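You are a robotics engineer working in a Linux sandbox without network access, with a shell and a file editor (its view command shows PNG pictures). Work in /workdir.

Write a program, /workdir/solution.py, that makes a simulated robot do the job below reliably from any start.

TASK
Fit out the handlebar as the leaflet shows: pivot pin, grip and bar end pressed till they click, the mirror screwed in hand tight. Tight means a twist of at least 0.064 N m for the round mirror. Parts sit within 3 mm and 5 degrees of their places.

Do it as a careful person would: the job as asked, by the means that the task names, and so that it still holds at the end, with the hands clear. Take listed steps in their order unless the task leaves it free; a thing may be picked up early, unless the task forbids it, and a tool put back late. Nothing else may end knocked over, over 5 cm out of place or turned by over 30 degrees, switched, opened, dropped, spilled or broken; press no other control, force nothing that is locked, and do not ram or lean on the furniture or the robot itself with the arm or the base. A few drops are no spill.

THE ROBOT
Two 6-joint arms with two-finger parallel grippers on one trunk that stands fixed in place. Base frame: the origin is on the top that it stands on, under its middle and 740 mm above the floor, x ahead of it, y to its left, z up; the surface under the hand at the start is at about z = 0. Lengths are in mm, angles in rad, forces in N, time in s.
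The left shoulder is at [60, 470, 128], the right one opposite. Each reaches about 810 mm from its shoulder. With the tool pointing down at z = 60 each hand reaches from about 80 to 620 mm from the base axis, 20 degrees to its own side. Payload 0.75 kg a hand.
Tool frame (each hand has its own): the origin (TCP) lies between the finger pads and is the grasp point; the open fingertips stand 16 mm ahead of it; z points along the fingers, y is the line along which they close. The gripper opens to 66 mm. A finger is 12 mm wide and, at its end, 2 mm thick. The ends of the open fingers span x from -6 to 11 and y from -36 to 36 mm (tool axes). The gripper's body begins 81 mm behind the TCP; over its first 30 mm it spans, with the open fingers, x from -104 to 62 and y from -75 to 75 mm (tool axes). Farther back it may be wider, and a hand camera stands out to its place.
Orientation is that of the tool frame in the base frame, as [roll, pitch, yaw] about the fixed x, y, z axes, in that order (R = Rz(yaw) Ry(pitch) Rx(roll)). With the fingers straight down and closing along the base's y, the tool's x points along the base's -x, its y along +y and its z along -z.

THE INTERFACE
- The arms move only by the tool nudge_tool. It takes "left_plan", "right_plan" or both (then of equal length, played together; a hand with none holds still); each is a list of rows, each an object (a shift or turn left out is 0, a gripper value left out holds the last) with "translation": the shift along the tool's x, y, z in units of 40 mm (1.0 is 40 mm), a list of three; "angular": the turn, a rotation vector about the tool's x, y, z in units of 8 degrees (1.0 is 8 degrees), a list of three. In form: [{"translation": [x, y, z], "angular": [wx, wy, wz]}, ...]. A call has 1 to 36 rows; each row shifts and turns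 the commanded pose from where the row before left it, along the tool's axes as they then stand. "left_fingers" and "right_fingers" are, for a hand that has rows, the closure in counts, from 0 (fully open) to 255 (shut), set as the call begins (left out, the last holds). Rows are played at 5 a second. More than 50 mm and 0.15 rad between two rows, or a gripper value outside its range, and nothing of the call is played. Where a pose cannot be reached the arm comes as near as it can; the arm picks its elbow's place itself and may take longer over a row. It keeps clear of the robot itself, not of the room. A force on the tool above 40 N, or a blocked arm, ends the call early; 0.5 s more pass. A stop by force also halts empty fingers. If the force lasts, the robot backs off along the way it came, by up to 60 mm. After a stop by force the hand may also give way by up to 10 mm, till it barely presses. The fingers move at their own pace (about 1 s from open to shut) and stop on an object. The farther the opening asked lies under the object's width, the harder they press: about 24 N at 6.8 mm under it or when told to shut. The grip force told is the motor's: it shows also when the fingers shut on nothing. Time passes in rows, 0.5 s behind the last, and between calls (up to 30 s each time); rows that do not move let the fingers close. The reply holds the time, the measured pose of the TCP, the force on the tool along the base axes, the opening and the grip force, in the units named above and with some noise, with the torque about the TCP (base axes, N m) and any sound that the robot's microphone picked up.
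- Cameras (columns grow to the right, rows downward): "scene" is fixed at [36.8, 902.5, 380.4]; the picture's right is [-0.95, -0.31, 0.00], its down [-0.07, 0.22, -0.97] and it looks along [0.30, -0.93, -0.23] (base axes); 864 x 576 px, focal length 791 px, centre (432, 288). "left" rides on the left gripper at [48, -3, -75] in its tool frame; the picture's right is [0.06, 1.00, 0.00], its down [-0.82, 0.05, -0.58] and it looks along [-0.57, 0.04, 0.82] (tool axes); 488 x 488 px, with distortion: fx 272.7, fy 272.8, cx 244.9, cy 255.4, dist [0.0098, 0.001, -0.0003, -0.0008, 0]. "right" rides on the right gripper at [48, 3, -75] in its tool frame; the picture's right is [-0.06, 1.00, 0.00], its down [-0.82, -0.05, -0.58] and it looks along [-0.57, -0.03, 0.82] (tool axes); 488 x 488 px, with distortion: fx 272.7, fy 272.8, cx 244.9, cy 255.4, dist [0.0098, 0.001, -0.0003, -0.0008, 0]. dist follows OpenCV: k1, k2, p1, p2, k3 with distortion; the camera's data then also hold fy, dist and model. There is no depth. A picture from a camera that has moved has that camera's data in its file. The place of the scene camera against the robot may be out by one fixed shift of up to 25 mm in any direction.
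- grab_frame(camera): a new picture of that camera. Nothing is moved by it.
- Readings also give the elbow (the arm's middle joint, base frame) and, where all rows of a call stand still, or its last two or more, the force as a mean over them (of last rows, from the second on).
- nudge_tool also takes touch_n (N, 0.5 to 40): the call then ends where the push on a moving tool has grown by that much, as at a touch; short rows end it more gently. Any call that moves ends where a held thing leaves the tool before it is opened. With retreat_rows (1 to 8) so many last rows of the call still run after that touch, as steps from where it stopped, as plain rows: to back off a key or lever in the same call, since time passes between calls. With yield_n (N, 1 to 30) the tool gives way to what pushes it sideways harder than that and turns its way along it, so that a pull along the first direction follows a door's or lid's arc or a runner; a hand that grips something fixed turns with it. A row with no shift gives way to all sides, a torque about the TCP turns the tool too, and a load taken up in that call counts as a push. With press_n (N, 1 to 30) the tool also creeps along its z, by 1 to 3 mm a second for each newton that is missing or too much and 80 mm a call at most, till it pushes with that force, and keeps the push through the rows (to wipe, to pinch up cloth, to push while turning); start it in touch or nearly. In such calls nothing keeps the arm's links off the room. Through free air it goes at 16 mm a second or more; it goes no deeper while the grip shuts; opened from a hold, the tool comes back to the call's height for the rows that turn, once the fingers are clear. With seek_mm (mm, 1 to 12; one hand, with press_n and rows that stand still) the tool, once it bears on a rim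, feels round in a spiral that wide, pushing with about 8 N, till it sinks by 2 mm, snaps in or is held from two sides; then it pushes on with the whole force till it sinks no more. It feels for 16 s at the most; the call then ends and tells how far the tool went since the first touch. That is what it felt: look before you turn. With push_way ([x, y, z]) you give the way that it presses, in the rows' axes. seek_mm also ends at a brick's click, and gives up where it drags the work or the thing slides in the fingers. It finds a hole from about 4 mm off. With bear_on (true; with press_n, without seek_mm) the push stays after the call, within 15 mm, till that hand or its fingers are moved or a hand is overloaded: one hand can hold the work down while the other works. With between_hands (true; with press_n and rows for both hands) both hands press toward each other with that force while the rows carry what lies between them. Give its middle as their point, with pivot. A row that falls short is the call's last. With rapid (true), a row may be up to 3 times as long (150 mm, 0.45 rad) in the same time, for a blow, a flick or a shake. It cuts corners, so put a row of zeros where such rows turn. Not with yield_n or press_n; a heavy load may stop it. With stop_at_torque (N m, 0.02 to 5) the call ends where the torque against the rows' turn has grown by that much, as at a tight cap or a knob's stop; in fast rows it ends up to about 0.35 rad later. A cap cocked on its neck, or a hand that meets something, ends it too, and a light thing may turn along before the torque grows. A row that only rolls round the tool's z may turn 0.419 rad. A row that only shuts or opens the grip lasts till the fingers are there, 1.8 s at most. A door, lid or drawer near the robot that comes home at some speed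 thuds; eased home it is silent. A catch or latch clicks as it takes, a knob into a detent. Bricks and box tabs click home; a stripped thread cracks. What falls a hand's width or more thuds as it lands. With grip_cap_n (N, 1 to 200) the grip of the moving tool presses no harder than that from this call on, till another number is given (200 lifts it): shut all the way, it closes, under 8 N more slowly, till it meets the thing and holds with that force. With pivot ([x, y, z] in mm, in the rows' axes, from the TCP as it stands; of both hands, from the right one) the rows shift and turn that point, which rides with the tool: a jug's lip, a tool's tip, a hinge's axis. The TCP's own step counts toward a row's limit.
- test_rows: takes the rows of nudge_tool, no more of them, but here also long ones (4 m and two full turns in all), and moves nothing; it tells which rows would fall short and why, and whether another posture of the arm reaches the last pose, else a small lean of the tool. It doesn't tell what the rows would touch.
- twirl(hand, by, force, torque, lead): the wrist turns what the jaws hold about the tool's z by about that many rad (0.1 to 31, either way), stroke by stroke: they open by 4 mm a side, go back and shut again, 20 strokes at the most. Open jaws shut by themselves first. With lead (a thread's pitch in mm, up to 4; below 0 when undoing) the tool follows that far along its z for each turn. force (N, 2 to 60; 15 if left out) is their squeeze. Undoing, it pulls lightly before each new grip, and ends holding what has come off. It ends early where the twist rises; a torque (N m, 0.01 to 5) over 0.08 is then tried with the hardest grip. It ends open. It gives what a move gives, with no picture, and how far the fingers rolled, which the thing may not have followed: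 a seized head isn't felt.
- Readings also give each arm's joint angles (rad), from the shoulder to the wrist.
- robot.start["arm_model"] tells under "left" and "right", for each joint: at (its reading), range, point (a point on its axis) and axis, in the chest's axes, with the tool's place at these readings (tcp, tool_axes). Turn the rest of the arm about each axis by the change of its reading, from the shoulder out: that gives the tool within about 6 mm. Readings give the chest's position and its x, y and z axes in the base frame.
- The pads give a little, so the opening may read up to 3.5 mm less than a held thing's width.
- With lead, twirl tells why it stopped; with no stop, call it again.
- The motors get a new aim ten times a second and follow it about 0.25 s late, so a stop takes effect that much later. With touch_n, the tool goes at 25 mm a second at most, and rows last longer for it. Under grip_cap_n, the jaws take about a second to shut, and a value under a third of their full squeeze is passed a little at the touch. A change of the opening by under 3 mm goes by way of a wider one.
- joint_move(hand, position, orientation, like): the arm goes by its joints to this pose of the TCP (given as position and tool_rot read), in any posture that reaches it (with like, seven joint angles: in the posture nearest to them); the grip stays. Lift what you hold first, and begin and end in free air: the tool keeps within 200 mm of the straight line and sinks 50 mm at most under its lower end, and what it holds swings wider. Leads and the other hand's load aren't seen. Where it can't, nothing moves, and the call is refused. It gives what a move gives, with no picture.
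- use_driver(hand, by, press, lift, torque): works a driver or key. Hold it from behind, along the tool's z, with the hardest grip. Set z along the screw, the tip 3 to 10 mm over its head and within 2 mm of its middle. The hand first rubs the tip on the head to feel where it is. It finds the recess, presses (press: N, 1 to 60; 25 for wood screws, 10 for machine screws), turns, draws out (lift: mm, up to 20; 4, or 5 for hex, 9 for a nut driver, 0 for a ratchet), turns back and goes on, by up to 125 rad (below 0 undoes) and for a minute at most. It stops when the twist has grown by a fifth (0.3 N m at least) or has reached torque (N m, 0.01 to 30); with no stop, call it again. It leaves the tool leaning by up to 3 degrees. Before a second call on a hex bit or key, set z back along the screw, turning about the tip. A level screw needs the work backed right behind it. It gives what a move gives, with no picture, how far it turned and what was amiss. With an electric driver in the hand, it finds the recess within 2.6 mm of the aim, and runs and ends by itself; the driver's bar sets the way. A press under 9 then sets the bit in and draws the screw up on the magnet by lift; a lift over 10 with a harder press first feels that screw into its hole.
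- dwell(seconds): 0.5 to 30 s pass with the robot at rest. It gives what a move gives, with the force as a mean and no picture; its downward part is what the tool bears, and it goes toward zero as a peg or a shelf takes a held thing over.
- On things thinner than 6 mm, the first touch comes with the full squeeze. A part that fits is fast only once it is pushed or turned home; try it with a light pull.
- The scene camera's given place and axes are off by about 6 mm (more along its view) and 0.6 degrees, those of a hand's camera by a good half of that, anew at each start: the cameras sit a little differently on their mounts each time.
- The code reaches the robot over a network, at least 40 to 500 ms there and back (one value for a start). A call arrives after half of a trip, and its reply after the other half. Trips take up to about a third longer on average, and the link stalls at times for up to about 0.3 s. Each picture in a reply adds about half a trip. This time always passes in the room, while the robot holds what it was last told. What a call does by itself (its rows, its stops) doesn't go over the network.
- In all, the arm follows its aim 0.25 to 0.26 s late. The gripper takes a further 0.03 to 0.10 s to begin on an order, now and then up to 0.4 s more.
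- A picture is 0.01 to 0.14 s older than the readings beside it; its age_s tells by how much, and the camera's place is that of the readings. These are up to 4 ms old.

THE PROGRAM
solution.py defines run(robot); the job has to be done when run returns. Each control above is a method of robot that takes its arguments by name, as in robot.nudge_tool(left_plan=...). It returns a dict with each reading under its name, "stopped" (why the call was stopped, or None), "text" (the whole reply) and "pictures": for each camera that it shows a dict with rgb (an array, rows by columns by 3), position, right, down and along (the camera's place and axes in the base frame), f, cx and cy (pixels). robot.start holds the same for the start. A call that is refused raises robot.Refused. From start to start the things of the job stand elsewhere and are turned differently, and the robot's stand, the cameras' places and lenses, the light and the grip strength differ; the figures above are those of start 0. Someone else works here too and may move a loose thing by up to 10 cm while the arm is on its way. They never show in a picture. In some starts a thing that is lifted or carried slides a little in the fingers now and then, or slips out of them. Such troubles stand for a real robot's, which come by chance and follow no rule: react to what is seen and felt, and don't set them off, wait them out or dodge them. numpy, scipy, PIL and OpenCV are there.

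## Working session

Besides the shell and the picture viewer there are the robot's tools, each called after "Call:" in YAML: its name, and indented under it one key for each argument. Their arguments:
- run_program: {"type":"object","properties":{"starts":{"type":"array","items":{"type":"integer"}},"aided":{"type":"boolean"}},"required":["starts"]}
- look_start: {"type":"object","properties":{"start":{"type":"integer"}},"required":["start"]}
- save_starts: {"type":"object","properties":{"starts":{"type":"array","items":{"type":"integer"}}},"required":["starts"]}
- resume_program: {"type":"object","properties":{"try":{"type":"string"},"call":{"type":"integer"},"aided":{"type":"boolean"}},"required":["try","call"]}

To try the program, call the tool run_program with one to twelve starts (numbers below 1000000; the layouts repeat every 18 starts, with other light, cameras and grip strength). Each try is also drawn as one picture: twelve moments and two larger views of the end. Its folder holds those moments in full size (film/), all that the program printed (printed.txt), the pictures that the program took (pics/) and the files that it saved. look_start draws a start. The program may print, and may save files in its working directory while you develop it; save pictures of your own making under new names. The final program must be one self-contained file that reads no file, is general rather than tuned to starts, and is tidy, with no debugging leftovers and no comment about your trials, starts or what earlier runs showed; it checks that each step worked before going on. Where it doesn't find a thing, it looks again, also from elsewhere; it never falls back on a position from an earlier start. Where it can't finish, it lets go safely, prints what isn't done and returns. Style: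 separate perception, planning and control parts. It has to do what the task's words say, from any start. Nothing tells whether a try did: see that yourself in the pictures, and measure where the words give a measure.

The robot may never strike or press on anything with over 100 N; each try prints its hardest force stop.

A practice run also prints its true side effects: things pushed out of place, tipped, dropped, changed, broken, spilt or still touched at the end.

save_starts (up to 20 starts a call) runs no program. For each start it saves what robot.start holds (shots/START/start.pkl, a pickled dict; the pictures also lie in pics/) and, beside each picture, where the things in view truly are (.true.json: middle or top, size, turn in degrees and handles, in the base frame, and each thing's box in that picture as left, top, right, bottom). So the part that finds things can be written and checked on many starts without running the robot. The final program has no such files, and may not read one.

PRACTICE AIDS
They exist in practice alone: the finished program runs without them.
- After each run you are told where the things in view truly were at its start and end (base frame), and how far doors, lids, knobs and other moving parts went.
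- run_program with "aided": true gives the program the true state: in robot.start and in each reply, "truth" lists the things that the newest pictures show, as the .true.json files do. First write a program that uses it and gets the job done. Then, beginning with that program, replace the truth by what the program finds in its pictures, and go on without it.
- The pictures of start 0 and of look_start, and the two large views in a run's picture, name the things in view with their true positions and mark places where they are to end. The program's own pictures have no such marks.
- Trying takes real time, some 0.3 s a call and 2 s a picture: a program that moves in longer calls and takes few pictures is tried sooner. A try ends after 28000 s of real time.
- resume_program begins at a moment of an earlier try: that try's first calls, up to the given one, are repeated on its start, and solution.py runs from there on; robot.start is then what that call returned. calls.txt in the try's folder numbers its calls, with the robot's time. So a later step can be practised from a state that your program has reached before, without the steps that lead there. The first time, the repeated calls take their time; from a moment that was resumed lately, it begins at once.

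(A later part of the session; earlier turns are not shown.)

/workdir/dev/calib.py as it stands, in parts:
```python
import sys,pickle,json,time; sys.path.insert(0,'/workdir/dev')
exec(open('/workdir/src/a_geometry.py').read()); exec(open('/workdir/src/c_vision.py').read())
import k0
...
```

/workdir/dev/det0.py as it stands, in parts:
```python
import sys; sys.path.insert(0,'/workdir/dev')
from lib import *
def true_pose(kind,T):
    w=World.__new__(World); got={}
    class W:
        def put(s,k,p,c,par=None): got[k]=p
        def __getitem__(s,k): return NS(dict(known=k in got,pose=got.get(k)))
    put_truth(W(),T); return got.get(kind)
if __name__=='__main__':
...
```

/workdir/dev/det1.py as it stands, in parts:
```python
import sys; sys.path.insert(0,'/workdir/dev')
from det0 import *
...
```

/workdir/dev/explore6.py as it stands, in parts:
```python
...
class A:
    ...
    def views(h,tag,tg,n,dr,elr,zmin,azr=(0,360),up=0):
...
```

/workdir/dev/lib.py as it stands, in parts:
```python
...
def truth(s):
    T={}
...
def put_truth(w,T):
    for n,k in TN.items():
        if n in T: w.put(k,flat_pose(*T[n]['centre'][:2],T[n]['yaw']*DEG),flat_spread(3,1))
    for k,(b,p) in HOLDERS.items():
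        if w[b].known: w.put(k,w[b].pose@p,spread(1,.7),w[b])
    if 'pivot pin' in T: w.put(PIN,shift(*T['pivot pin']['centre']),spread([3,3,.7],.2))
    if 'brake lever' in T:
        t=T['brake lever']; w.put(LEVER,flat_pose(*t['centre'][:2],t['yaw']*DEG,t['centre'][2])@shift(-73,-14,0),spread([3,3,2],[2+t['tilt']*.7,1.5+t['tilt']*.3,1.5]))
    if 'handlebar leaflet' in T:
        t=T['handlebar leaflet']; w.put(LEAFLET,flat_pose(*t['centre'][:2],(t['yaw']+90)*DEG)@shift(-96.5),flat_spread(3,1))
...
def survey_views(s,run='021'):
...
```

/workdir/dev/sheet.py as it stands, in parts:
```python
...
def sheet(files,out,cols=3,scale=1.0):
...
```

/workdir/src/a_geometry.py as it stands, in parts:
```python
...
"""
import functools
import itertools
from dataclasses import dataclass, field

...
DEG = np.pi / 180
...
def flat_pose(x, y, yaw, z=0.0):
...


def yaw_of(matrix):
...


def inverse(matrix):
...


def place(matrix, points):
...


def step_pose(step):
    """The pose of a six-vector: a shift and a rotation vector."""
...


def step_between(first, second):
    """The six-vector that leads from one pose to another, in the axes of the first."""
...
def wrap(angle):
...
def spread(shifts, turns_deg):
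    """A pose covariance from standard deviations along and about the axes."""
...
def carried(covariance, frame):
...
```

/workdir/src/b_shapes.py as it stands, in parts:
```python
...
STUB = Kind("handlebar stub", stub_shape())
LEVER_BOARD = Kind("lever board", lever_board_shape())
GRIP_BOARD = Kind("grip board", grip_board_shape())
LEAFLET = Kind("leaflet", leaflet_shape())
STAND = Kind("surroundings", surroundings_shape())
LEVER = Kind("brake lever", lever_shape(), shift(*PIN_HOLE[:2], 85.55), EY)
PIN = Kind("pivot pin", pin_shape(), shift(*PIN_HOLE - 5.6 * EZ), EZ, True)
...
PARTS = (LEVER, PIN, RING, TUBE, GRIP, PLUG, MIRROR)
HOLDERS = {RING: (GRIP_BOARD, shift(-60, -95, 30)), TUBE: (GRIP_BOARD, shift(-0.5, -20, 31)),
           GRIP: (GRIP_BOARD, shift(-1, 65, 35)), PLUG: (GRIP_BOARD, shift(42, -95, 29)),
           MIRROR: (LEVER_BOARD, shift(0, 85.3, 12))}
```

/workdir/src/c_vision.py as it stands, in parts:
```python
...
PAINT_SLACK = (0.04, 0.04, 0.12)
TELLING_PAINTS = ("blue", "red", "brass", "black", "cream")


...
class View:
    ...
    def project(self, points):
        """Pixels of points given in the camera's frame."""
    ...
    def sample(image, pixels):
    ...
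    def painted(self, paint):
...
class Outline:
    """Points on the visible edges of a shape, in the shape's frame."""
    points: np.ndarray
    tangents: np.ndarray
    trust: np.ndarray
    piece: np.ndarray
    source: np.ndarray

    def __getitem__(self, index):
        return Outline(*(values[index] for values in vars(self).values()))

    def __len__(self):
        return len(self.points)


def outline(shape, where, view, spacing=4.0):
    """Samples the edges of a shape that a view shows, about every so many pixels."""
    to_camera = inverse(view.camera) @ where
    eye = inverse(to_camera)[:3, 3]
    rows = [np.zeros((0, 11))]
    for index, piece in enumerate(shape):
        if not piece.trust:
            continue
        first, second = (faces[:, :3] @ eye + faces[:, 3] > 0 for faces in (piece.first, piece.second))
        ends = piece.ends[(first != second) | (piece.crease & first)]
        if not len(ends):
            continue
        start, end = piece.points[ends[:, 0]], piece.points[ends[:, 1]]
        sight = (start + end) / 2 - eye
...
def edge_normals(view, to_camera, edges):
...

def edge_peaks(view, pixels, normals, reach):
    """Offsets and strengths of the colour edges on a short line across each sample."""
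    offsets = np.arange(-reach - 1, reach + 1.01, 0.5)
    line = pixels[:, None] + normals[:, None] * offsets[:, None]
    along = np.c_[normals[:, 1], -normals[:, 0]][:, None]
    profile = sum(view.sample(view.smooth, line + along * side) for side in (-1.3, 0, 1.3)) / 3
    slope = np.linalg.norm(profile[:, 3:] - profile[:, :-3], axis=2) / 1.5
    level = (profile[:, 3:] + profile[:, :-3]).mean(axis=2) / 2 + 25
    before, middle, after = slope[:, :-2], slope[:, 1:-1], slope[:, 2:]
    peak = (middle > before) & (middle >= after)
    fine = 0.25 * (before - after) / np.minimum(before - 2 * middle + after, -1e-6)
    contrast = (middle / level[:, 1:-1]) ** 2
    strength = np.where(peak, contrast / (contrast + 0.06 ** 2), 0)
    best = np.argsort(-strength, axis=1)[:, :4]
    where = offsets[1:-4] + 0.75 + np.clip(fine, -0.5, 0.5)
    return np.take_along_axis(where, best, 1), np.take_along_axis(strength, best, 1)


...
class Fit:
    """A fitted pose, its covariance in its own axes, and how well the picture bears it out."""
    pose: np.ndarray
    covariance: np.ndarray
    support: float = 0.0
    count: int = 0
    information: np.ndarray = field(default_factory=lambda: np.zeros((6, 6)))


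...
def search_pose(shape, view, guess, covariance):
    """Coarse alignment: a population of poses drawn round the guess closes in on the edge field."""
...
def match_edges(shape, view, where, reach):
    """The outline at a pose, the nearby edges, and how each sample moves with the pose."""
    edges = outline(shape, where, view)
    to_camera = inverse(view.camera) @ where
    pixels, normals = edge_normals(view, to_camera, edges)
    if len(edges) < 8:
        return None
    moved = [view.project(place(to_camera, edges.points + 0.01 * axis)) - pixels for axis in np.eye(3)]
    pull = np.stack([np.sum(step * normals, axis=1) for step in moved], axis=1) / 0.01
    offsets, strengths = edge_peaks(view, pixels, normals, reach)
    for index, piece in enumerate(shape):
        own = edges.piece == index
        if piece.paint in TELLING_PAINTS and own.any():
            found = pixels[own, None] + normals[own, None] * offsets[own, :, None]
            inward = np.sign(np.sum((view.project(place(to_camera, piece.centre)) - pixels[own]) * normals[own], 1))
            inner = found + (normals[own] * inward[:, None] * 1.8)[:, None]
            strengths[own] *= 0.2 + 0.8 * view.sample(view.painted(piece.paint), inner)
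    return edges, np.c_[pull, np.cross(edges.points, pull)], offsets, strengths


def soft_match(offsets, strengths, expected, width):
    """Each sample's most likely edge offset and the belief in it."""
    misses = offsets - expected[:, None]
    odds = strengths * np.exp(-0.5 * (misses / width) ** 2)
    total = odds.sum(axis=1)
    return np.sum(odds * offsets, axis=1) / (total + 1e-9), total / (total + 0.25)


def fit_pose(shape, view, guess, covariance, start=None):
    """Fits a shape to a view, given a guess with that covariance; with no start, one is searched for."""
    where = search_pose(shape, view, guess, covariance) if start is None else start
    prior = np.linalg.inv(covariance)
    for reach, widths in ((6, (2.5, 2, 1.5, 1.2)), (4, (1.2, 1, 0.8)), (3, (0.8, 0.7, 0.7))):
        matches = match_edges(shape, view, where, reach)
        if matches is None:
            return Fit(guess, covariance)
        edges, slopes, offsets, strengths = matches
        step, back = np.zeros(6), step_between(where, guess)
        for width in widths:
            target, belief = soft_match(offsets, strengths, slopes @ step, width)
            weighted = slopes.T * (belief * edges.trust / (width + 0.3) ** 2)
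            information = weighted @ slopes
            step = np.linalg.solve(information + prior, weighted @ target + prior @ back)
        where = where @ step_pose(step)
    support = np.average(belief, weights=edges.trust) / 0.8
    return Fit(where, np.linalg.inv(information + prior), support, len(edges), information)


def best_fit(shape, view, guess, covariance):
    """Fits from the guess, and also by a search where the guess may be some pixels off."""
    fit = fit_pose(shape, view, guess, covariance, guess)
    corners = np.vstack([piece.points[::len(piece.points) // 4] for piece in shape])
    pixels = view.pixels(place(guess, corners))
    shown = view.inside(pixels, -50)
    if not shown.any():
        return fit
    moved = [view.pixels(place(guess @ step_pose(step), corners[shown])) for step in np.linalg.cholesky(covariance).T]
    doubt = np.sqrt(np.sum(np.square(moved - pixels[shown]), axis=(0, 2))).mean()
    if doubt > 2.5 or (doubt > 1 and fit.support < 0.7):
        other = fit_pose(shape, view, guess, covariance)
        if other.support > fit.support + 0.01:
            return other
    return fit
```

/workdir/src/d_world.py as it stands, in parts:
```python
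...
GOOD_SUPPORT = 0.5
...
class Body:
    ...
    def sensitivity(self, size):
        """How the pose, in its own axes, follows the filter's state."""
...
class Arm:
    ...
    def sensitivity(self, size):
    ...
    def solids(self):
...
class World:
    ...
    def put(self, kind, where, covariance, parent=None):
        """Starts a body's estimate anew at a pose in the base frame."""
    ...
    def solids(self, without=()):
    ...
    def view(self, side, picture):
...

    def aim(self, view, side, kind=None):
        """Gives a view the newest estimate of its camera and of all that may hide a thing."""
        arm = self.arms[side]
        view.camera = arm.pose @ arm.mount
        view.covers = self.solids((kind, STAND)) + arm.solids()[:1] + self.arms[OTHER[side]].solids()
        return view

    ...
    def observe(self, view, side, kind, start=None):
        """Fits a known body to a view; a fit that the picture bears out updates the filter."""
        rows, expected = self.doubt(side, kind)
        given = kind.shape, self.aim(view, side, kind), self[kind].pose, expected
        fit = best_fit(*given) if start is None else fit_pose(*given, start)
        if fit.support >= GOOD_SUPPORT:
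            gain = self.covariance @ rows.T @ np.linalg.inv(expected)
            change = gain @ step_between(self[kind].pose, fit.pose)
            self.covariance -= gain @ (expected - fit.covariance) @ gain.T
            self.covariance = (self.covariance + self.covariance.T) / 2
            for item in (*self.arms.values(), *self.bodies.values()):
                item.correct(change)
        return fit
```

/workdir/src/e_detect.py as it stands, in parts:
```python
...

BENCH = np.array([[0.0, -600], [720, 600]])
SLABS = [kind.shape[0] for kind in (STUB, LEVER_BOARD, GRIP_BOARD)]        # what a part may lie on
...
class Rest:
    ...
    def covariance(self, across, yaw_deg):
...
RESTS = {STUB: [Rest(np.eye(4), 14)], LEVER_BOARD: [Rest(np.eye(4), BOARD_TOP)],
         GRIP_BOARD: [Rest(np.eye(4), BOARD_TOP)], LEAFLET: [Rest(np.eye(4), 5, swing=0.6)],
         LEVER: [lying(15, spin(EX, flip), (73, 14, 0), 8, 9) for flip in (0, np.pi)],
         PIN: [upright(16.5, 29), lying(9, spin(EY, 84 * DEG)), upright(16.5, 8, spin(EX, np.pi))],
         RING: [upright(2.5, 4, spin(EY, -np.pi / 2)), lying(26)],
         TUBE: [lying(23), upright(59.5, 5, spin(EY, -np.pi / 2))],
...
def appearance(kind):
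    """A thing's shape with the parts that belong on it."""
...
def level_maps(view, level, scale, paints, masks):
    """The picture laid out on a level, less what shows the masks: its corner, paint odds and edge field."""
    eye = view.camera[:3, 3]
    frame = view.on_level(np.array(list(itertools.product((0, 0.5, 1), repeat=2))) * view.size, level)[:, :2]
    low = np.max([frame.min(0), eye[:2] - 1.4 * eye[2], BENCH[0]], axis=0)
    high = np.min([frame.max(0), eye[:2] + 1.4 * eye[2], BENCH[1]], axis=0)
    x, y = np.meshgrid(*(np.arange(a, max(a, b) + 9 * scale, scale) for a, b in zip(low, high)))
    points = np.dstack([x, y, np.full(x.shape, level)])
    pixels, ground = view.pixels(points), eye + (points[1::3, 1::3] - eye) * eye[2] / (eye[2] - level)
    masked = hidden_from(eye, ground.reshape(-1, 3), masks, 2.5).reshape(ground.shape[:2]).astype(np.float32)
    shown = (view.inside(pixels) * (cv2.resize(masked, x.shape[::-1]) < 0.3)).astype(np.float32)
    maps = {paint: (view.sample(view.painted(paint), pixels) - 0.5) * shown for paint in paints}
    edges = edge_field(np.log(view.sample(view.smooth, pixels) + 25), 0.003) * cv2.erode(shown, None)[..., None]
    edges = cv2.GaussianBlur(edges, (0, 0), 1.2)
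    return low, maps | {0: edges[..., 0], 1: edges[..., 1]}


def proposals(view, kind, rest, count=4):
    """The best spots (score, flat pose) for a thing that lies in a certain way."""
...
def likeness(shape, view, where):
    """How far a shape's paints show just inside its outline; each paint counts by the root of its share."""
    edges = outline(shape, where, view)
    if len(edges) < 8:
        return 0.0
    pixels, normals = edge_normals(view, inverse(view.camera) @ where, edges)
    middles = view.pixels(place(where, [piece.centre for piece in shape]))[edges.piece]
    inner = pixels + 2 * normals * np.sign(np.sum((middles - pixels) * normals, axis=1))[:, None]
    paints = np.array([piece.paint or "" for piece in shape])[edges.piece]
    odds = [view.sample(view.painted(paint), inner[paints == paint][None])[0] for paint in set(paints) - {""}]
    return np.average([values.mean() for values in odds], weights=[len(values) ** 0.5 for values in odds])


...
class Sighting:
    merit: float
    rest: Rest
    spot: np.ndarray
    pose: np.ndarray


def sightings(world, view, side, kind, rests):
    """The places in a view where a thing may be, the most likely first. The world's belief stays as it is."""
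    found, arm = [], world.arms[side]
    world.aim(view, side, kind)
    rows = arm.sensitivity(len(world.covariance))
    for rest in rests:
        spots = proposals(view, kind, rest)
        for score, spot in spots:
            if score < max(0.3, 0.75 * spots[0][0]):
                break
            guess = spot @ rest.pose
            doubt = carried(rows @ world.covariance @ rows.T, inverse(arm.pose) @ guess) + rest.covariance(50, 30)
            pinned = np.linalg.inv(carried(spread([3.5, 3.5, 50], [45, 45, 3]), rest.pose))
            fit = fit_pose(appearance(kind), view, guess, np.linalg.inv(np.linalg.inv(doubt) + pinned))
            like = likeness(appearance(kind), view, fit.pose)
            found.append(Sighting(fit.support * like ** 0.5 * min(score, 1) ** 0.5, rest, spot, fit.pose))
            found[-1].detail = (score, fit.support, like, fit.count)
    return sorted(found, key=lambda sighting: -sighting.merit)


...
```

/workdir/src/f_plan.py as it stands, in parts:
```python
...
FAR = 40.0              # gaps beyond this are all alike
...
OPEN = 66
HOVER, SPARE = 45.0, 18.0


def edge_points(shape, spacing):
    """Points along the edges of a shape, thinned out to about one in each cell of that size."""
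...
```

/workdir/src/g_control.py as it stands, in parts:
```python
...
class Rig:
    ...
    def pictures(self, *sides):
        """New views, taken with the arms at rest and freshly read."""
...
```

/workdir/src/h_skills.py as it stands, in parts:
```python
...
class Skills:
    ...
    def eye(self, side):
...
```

View /tmp/s.png

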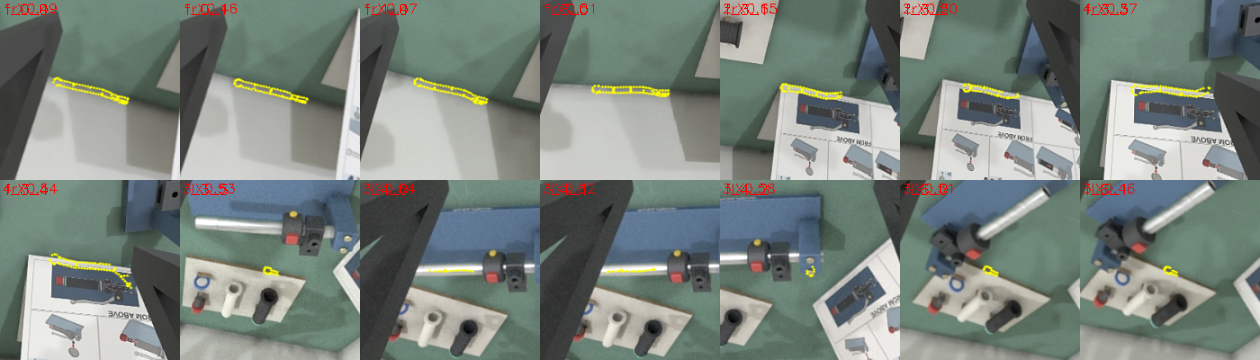

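```bash
cd /workdir
python - <<'EOF'
p='src/e_detect.py'; s=open(p).read()
a=s.index('def sightings')
s=s[:a]+'''def sightings(world, view, side, kind):
    """The places in a view where a thing may be, the most likely first. The world's belief stays as it is."""
    found, arm, shape = [], world.arms[side], appearance(kind)
    world.aim(view, side, kind, *(part for part in PARTS if world[part].parent is world[kind]))
    bare = copy.copy(view)
    bare.covers = []
    rows = arm.sensitivity(len(world.covariance))
    spots = [(score, spot, rest) for rest in RESTS[kind] for score, spot in proposals(view, kind, rest)]
    spots.sort(key=lambda entry: -entry[0])
    for score, spot, rest in spots[:6]:
        if score < max(0.3, 0.65 * spots[0][0]):
            break
        guess = spot @ rest.pose
        doubt = carried(rows @ world.covariance @ rows.T, inverse(arm.pose) @ guess) + rest.covariance(50, 30)
        pinned = np.linalg.inv(carried(spread([3.5, 3.5, 50], [45, 45, 3]), rest.pose))
        fit = fit_pose(shape, view, guess, np.linalg.inv(np.linalg.inv(doubt) + pinned))
        shown = min(1.5 * fit.count / max(len(outline(shape, fit.pose, bare)), 1), 1)
        merit = fit.support * shown * np.sqrt(likeness(shape, view, fit.pose) * min(score, 1))
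        found.append(Sighting(merit, view, side, rest, spot, fit.pose))
    return sorted(found, key=lambda sighting: -sighting.merit)


def adopt(world, kind, sighting):
    """Starts the estimate of a thing at a sighting."""
    rest = sighting.rest
    world.put(kind, sighting.spot @ rest.pose, rest.covariance(50, 20 if rest.swing else 1))
    world.observe(sighting.view, sighting.side, kind, sighting.pose)
    for part, (board, where) in HOLDERS.items():
        if board is kind and not world[part].known:
            world.put(part, world[kind].pose @ where, spread(1, 0.7), world[kind])


def recognise(world, views, kind):
    """Finds a large thing in wide views, or checks it. Gives the sides whose cameras have seen it."""
    body, seen = world[kind], set()
    if not body.known:
        found = [sighting for side, view in views.items() for sighting in sightings(world, view, side, kind)]
        best = max(found, key=lambda sighting: sighting.merit, default=None)
        if not best or best.merit < SURE_MERIT:
            return seen
        adopt(world, kind, best)
        seen.add(best.side)
    for side in set(views) - seen if kind is not LEAFLET else ():
        fit = world.observe(views[side], side, kind)
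        found = sightings(world, views[side], side, kind) if not fit.taken and fit.count > 80 else []
        if found and found[0].merit >= FAIR_MERIT:
            step, expected = step_between(body.pose, found[0].pose), world.doubt(side, kind)[1]
            if step @ np.linalg.solve(expected + spread(4, 1.5), step) < 30:
                fit = world.observe(views[side], side, kind, found[0].pose)
            elif found[0].merit >= SURE_MERIT:
                adopt(world, kind, found[0])
                fit.taken = True
        if fit.taken:
            seen.add(side)
    return seen


'''
s=s.replace('''    merit: float
    rest: Rest''','''    merit: float
    view: View
    side: str
    rest: Rest''')
s=s.replace("BENCH = np.array([[0.0, -600], [720, 600]])","FAIR_MERIT, SURE_MERIT = 0.45, 0.6\nBENCH = np.array([[20.0, -600], [650, 600]])")
s=s.replace("eye[:2] - 1.4 * eye[2]","eye[:2] - 1.3 * eye[2]").replace("eye[:2] + 1.4 * eye[2]","eye[:2] + 1.3 * eye[2]")
open(p,'w').write(s)
p='src/a_geometry.py'; s=open(p).read()
s=s.replace("import functools\n","import copy\nimport functools\n").replace("from dataclasses import dataclass, field","from dataclasses import dataclass")
open(p,'w').write(s)

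p='src/c_vision.py'; s=open(p).read()
s=s.replace('''    information: np.ndarray = field(default_factory=lambda: np.zeros((6, 6)))
''','''    searched: bool = False      # whether it was picked from a wide field, where chance matches are likelier
    taken: bool = False
''')
s=s.replace("    piece: np.ndarray\n    source: np.ndarray\n","    piece: np.ndarray\n    source: np.ndarray\n")
a=s.index('def fit_pose('); b=s.index('def best_fit(')
s=s[:a]+'''def edge_biases(edges, outward, normals):
    """How each sample moves if its piece shows a little wider or shifted, as light and blur make it."""
    own = edges.piece[:, None] == np.unique(edges.piece)
    return np.hstack([own * (WIDTH_BIAS * outward[:, None]), *(own * (SHIFT_BIAS * normals[:, [i]]) for i in (0, 1))])


def fit_pose(shape, view, guess, covariance, start=None):
    """Fits a shape to a view, given a guess with that covariance; with no start, one is searched for."""
    where = search_pose(shape, view, guess, covariance) if start is None else start
    for reach, widths in ((6, (2.5, 2, 1.5, 1.2)), (4, (1.2, 1, 0.8)), (3, (0.8, 0.7, 0.7))):
        matches = match_edges(shape, view, where, reach)
        if matches is None:
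            return Fit(guess, covariance)
        edges, slopes, offsets, strengths = matches
        prior, step, back = np.eye(slopes.shape[1]), np.zeros(slopes.shape[1]), np.zeros(slopes.shape[1])
        prior[:6, :6], back[:6] = np.linalg.inv(covariance), step_between(where, guess)
        for width in widths:
            target, belief = soft_match(offsets, strengths, slopes @ step, width)
            weighted = slopes.T * (belief * edges.trust / (width + 0.3) ** 2)
            posterior = np.linalg.inv(weighted @ slopes + prior)
            step = posterior @ (weighted @ target + prior @ back)
        where = where @ step_pose(step[:6])
    return Fit(where, posterior[:6, :6], np.average(belief, weights=edges.trust) / 0.8, len(edges))


'''+s[b:]
a=s.index('    offsets, strengths = edge_peaks(view, pixels, normals, reach)\n    for index'); b=s.index('def soft_match')
s=s[:a]+'''    offsets, strengths = edge_peaks(view, pixels, normals, reach)
    inward = inward_signs(shape, view, to_camera, edges, pixels, normals)
    for index, piece in enumerate(shape):
        own = edges.piece == index
        if piece.paint in TELLING_PAINTS and own.any():
            inner = pixels[own, None] + normals[own, None] * (offsets[own] + 1.8 * inward[own, None])[..., None]
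            strengths[own] *= 0.2 + 0.8 * view.sample(view.painted(piece.paint), inner)
    return edges, np.c_[pull, np.cross(edges.points, pull), edge_biases(edges, inward, normals)], offsets, strengths


'''+s[b:]
s=s.replace('''def edge_peaks(''','''def inward_signs(shape, view, to_camera, edges, pixels, normals):
    """1 where a sample's normal points into its piece, else -1."""
    middles = view.project(place(to_camera, [piece.centre for piece in shape]))[edges.piece]
    return np.sign(np.sum((middles - pixels) * normals, axis=1))


def edge_peaks(''')
s=s.replace("def edge_biases(edges, outward, normals):","def edge_biases(edges, inward, normals):").replace("WIDTH_BIAS * outward","WIDTH_BIAS * inward")
s=s.replace('TELLING_PAINTS = ("blue", "red", "brass", "black", "cream")','TELLING_PAINTS = ("blue", "red", "brass", "black", "cream")\nWIDTH_BIAS, SHIFT_BIAS = 0.4, 0.2       # pixels')
s=s.replace('''        if other.support > fit.support + 0.01:
            return other
    return fit''','''        if other.support > fit.support + 0.01:
            fit = other
    fit.searched = doubt > 8
    return fit''')
open(p,'w').write(s)
p='src/e_detect.py'; s=open(p).read()
s=s.replace('''    pixels, normals = edge_normals(view, inverse(view.camera) @ where, edges)
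    middles = view.pixels(place(where, [piece.centre for piece in shape]))[edges.piece]
    inner = pixels + 2 * normals * np.sign(np.sum((middles - pixels) * normals, axis=1))[:, None]
''','''    to_camera = inverse(view.camera) @ where
    pixels, normals = edge_normals(view, to_camera, edges)
    inner = pixels + 2 * normals * inward_signs(shape, view, to_camera, edges, pixels, normals)[:, None]
''')
open(p,'w').write(s)
p='src/d_world.py'; s=open(p).read()
s=s.replace("def aim(self, view, side, kind=None):","def aim(self, view, side, *without):").replace("self.solids((kind, STAND))","self.solids((*without, STAND))")
s=s.replace('''        if fit.support >= GOOD_SUPPORT:
''','''        large = kind not in PARTS
        fit.taken = fit.support >= GOOD_SUPPORT + 0.17 * (large and fit.searched) and fit.count >= (40 if large else 14)
        if fit.taken:
''')
open(p,'w').write(s)

p='src/f_plan.py'; s=open(p).read()
s+='''

def ground_points(kind, where):
    """Points round what a thing has standing in the way of the stub's plate."""
    points = place(where, edge_points(kind.shape if kind in PARTS else kind.shape[:1], 14.0))
    return points[points[:, 2] < (60 if kind in PARTS else 12), :2]


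def plate_gaps(spots, points):
    """The gap between the stub's plate at many spots (x, y, yaw) and the nearest of some points."""
    x, y = (points[:, i].astype(np.float32) - spots[..., i, None].astype(np.float32) for i in (0, 1))
    cosine, sine = np.cos(spots[..., 2:], dtype=np.float32), np.sin(spots[..., 2:], dtype=np.float32)
    return np.maximum(np.abs(x * cosine + y * sine) - 140, np.abs(y * cosine - x * sine) - 60).min(axis=-1, initial=FAR)


def off_working_spot(spots):
    """How far spots are from where both arms work best on the stub; up to 1 will do."""
    miss = spots - WORKING_SPOT
    miss[..., 2] = wrap(miss[..., 2])
    return np.linalg.norm(miss / WORKING_RANGE, axis=-1)


def plan_slide(start, fixed, loose):
    """A path of spots for the stub to the working spot, and the least gap that it leaves to the loose points."""
    def paths(ways):
        corners = np.concatenate([np.broadcast_to(start, (len(ways), 1, 3)), ways], axis=1)
        return np.concatenate([np.linspace(corners[:, i], corners[:, i + 1], 9, axis=1)[:, 1:] for i in range(3)], axis=1)

    def costs(ways):
        spots = paths(ways)
        total = np.linalg.norm(np.diff(spots, axis=1, prepend=spots[:, :1] * 0 + start) * (1, 1, 100), axis=2).sum(1) / 250
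        for points, wanted, weight in ((fixed, 25, 10), (loose, 25, 6)):
            gaps = plate_gaps(spots, points)
            allowed = np.minimum(wanted, plate_gaps(start, points) + 4 * np.arange(gaps.shape[1]))
            total += weight * (np.maximum(allowed - gaps, 0).max(axis=1) / wanted) ** 2 + (1 - gaps[:, -1] / FAR) ** 2
        return total + 3 * off_working_spot(ways[:, -1]) ** 2

    random, best = np.random.default_rng(0), (np.inf, None)
    turn = wrap(WORKING_SPOT[2] - start[2])
    for turn in [turn] + [turn - np.sign(turn) * 2 * np.pi] * int(abs(turn) > 1.7):
        elite = np.linspace(start, (*WORKING_SPOT[:2], start[2] + turn), 4)[None, 1:]
        for scale in (1, 0.7, 0.5, 0.3, 0.2, 0.1, 0.05):
            steps = random.normal(size=(400, 3, 3)) * scale * np.array([(60, 60, 0.5)] * 2 + [WORKING_RANGE / 2])
            ways = np.concatenate([elite, elite[random.integers(len(elite), size=400)] + steps])
            elite = ways[np.argsort(costs(ways))[:10]]
        best = min(best, (costs(elite[:1])[0], paths(elite[:1])[0]), key=lambda option: option[0])
    return np.vstack([start, best[1]]), plate_gaps(best[1], loose).min()


'''
s=s.replace("HOVER, SPARE = 45.0, 18.0\n","HOVER, SPARE = 45.0, 18.0\nWORKING_SPOT, WORKING_RANGE = np.array([255, -15, -85 * DEG]), np.array([35, 45, 20 * DEG])\n")
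open(p,'w').write(s)
EOF
cat > dev/slide0.py <<'EOF'
import sys; sys.path.insert(0,'/workdir/dev')
from det0 import *
ims=[]
for s in range(18):
    T=truth(s); 
    if s<9: T={**T,**survey_views(s)[2]}
    if 'handlebar leaflet' not in T: T['handlebar leaflet']=dict(centre=[600,0,0],yaw=-90)
    P={k:true_pose(k,T) for k in (STUB,LEVER_BOARD,GRIP_BOARD,LEAFLET,LEVER,PIN)}
    if P[STUB] is None: continue
    mast=np.array([(62*np.cos(a),62*np.sin(a)) for a in np.linspace(-1.5,1.5,9)])
    fixed=np.vstack([ground_points(k,P[k]) for k in (LEVER_BOARD,GRIP_BOARD,LEAFLET) if P[k] is not None]+[mast]); loose=np.vstack([np.zeros((0,2))]+[ground_points(k,P[k]) for k in (LEVER,PIN) if P[k] is not None])
    t0=time.time(); start=np.r_[P[STUB][:2,3],yaw_of(P[STUB])]; path,gap=plan_slide(start,fixed,loose)
    print(s,'%.1fs'%(time.time()-t0),len(fixed),'turn %.0f'%((path[-1,2]-path[0,2])/DEG),'off %.2f'%off_working_spot(path[-1]),'gaps',plate_gaps(path,fixed).min().round(),gap.round(),'start',plate_gaps(start,fixed).round(),plate_gaps(start,loose).round(),'end',plate_gaps(path[-1],loose).round(),'' if P[PIN] is not None else 'nopin')
    im=np.full((230,300,3),255,'uint8'); px=lambda p:np.c_[150-p[:,1]/3,220-p[:,0]/3].astype('int32')
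    for i,sp in enumerate(path): cv2.polylines(im,[px(place(flat_pose(*sp),[(-140,-60,0),(140,-60,0),(140,60,0),(-140,60,0)]))],True,(255,0,0) if i==0 else (0,160,0) if i==len(path)-1 else (200,200,200))
    for p in px(fixed): cv2.circle(im,p,1,(0,0,0))
    for p in px(loose): cv2.circle(im,p,2,(0,0,255),-1)
    cv2.putText(im,str(s),(3,14),0,.5,(0,0,0)); ims.append(im)
sheet(ims,'/tmp/s.png',6)
EOF
python dev/slide0.py
```

```text
0 1.0s 210 turn -171 off 0.85 gaps 36.0 21.0 start 40.0 21.0 end 21.0 
1 1.0s 210 turn 148 off 0.04 gaps 33.0 40.0 start 40.0 40.0 end 40.0 
2 0.7s 210 turn 83 off 0.23 gaps 21.0 15.0 start 35.0 40.0 end 15.0 
3 0.4s 210 turn 79 off 0.11 gaps 40.0 26.0 start 40.0 40.0 end 31.0 
4 0.4s 210 turn 53 off 0.51 gaps 40.0 23.0 start 40.0 40.0 end 23.0 
5 0.4s 210 turn -77 off 0.04 gaps 23.0 40.0 start 23.0 40.0 end 40.0 
6 0.7s 210 turn -150 off 0.03 gaps 34.0 40.0 start 39.0 40.0 end 40.0 
7 0.5s 210 turn -96 off 0.03 gaps 28.0 40.0 start 28.0 40.0 end 40.0 
8 0.8s 210 turn -120 off 0.63 gaps 40.0 23.0 start 40.0 40.0 end 23.0 
9 0.6s 210 turn -180 off 0.04 gaps 5.0 40.0 start 5.0 40.0 end 40.0 nopin
10 0.3s 210 turn -2 off 0.44 gaps 26.0 23.0 start 26.0 40.0 end 23.0 
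11 0.3s 210 turn -10 off 0.00 gaps 40.0 40.0 start 40.0 40.0 end 40.0 
12 0.6s 210 turn -179 off 0.03 gaps 27.0 40.0 start 40.0 40.0 end 40.0 nopin
13 0.3s 210 turn 49 off 0.12 gaps 26.0 17.0 start 31.0 18.0 end 40.0 
14 0.3s 210 turn 55 off 0.03 gaps 29.0 40.0 start 40.0 40.0 end 40.0 
15 0.3s 210 turn -53 off 0.07 gaps 29.0 40.0 start 35.0 40.0 end 40.0 
16 0.6s 210 turn 116 off 0.67 gaps 24.0 40.0 start 26.0 40.0 end 40.0 
17 0.3s 210 turn -32 off 0.00 gaps 40.0 40.0 start 40.0 40.0 end 40.0 nopin
```

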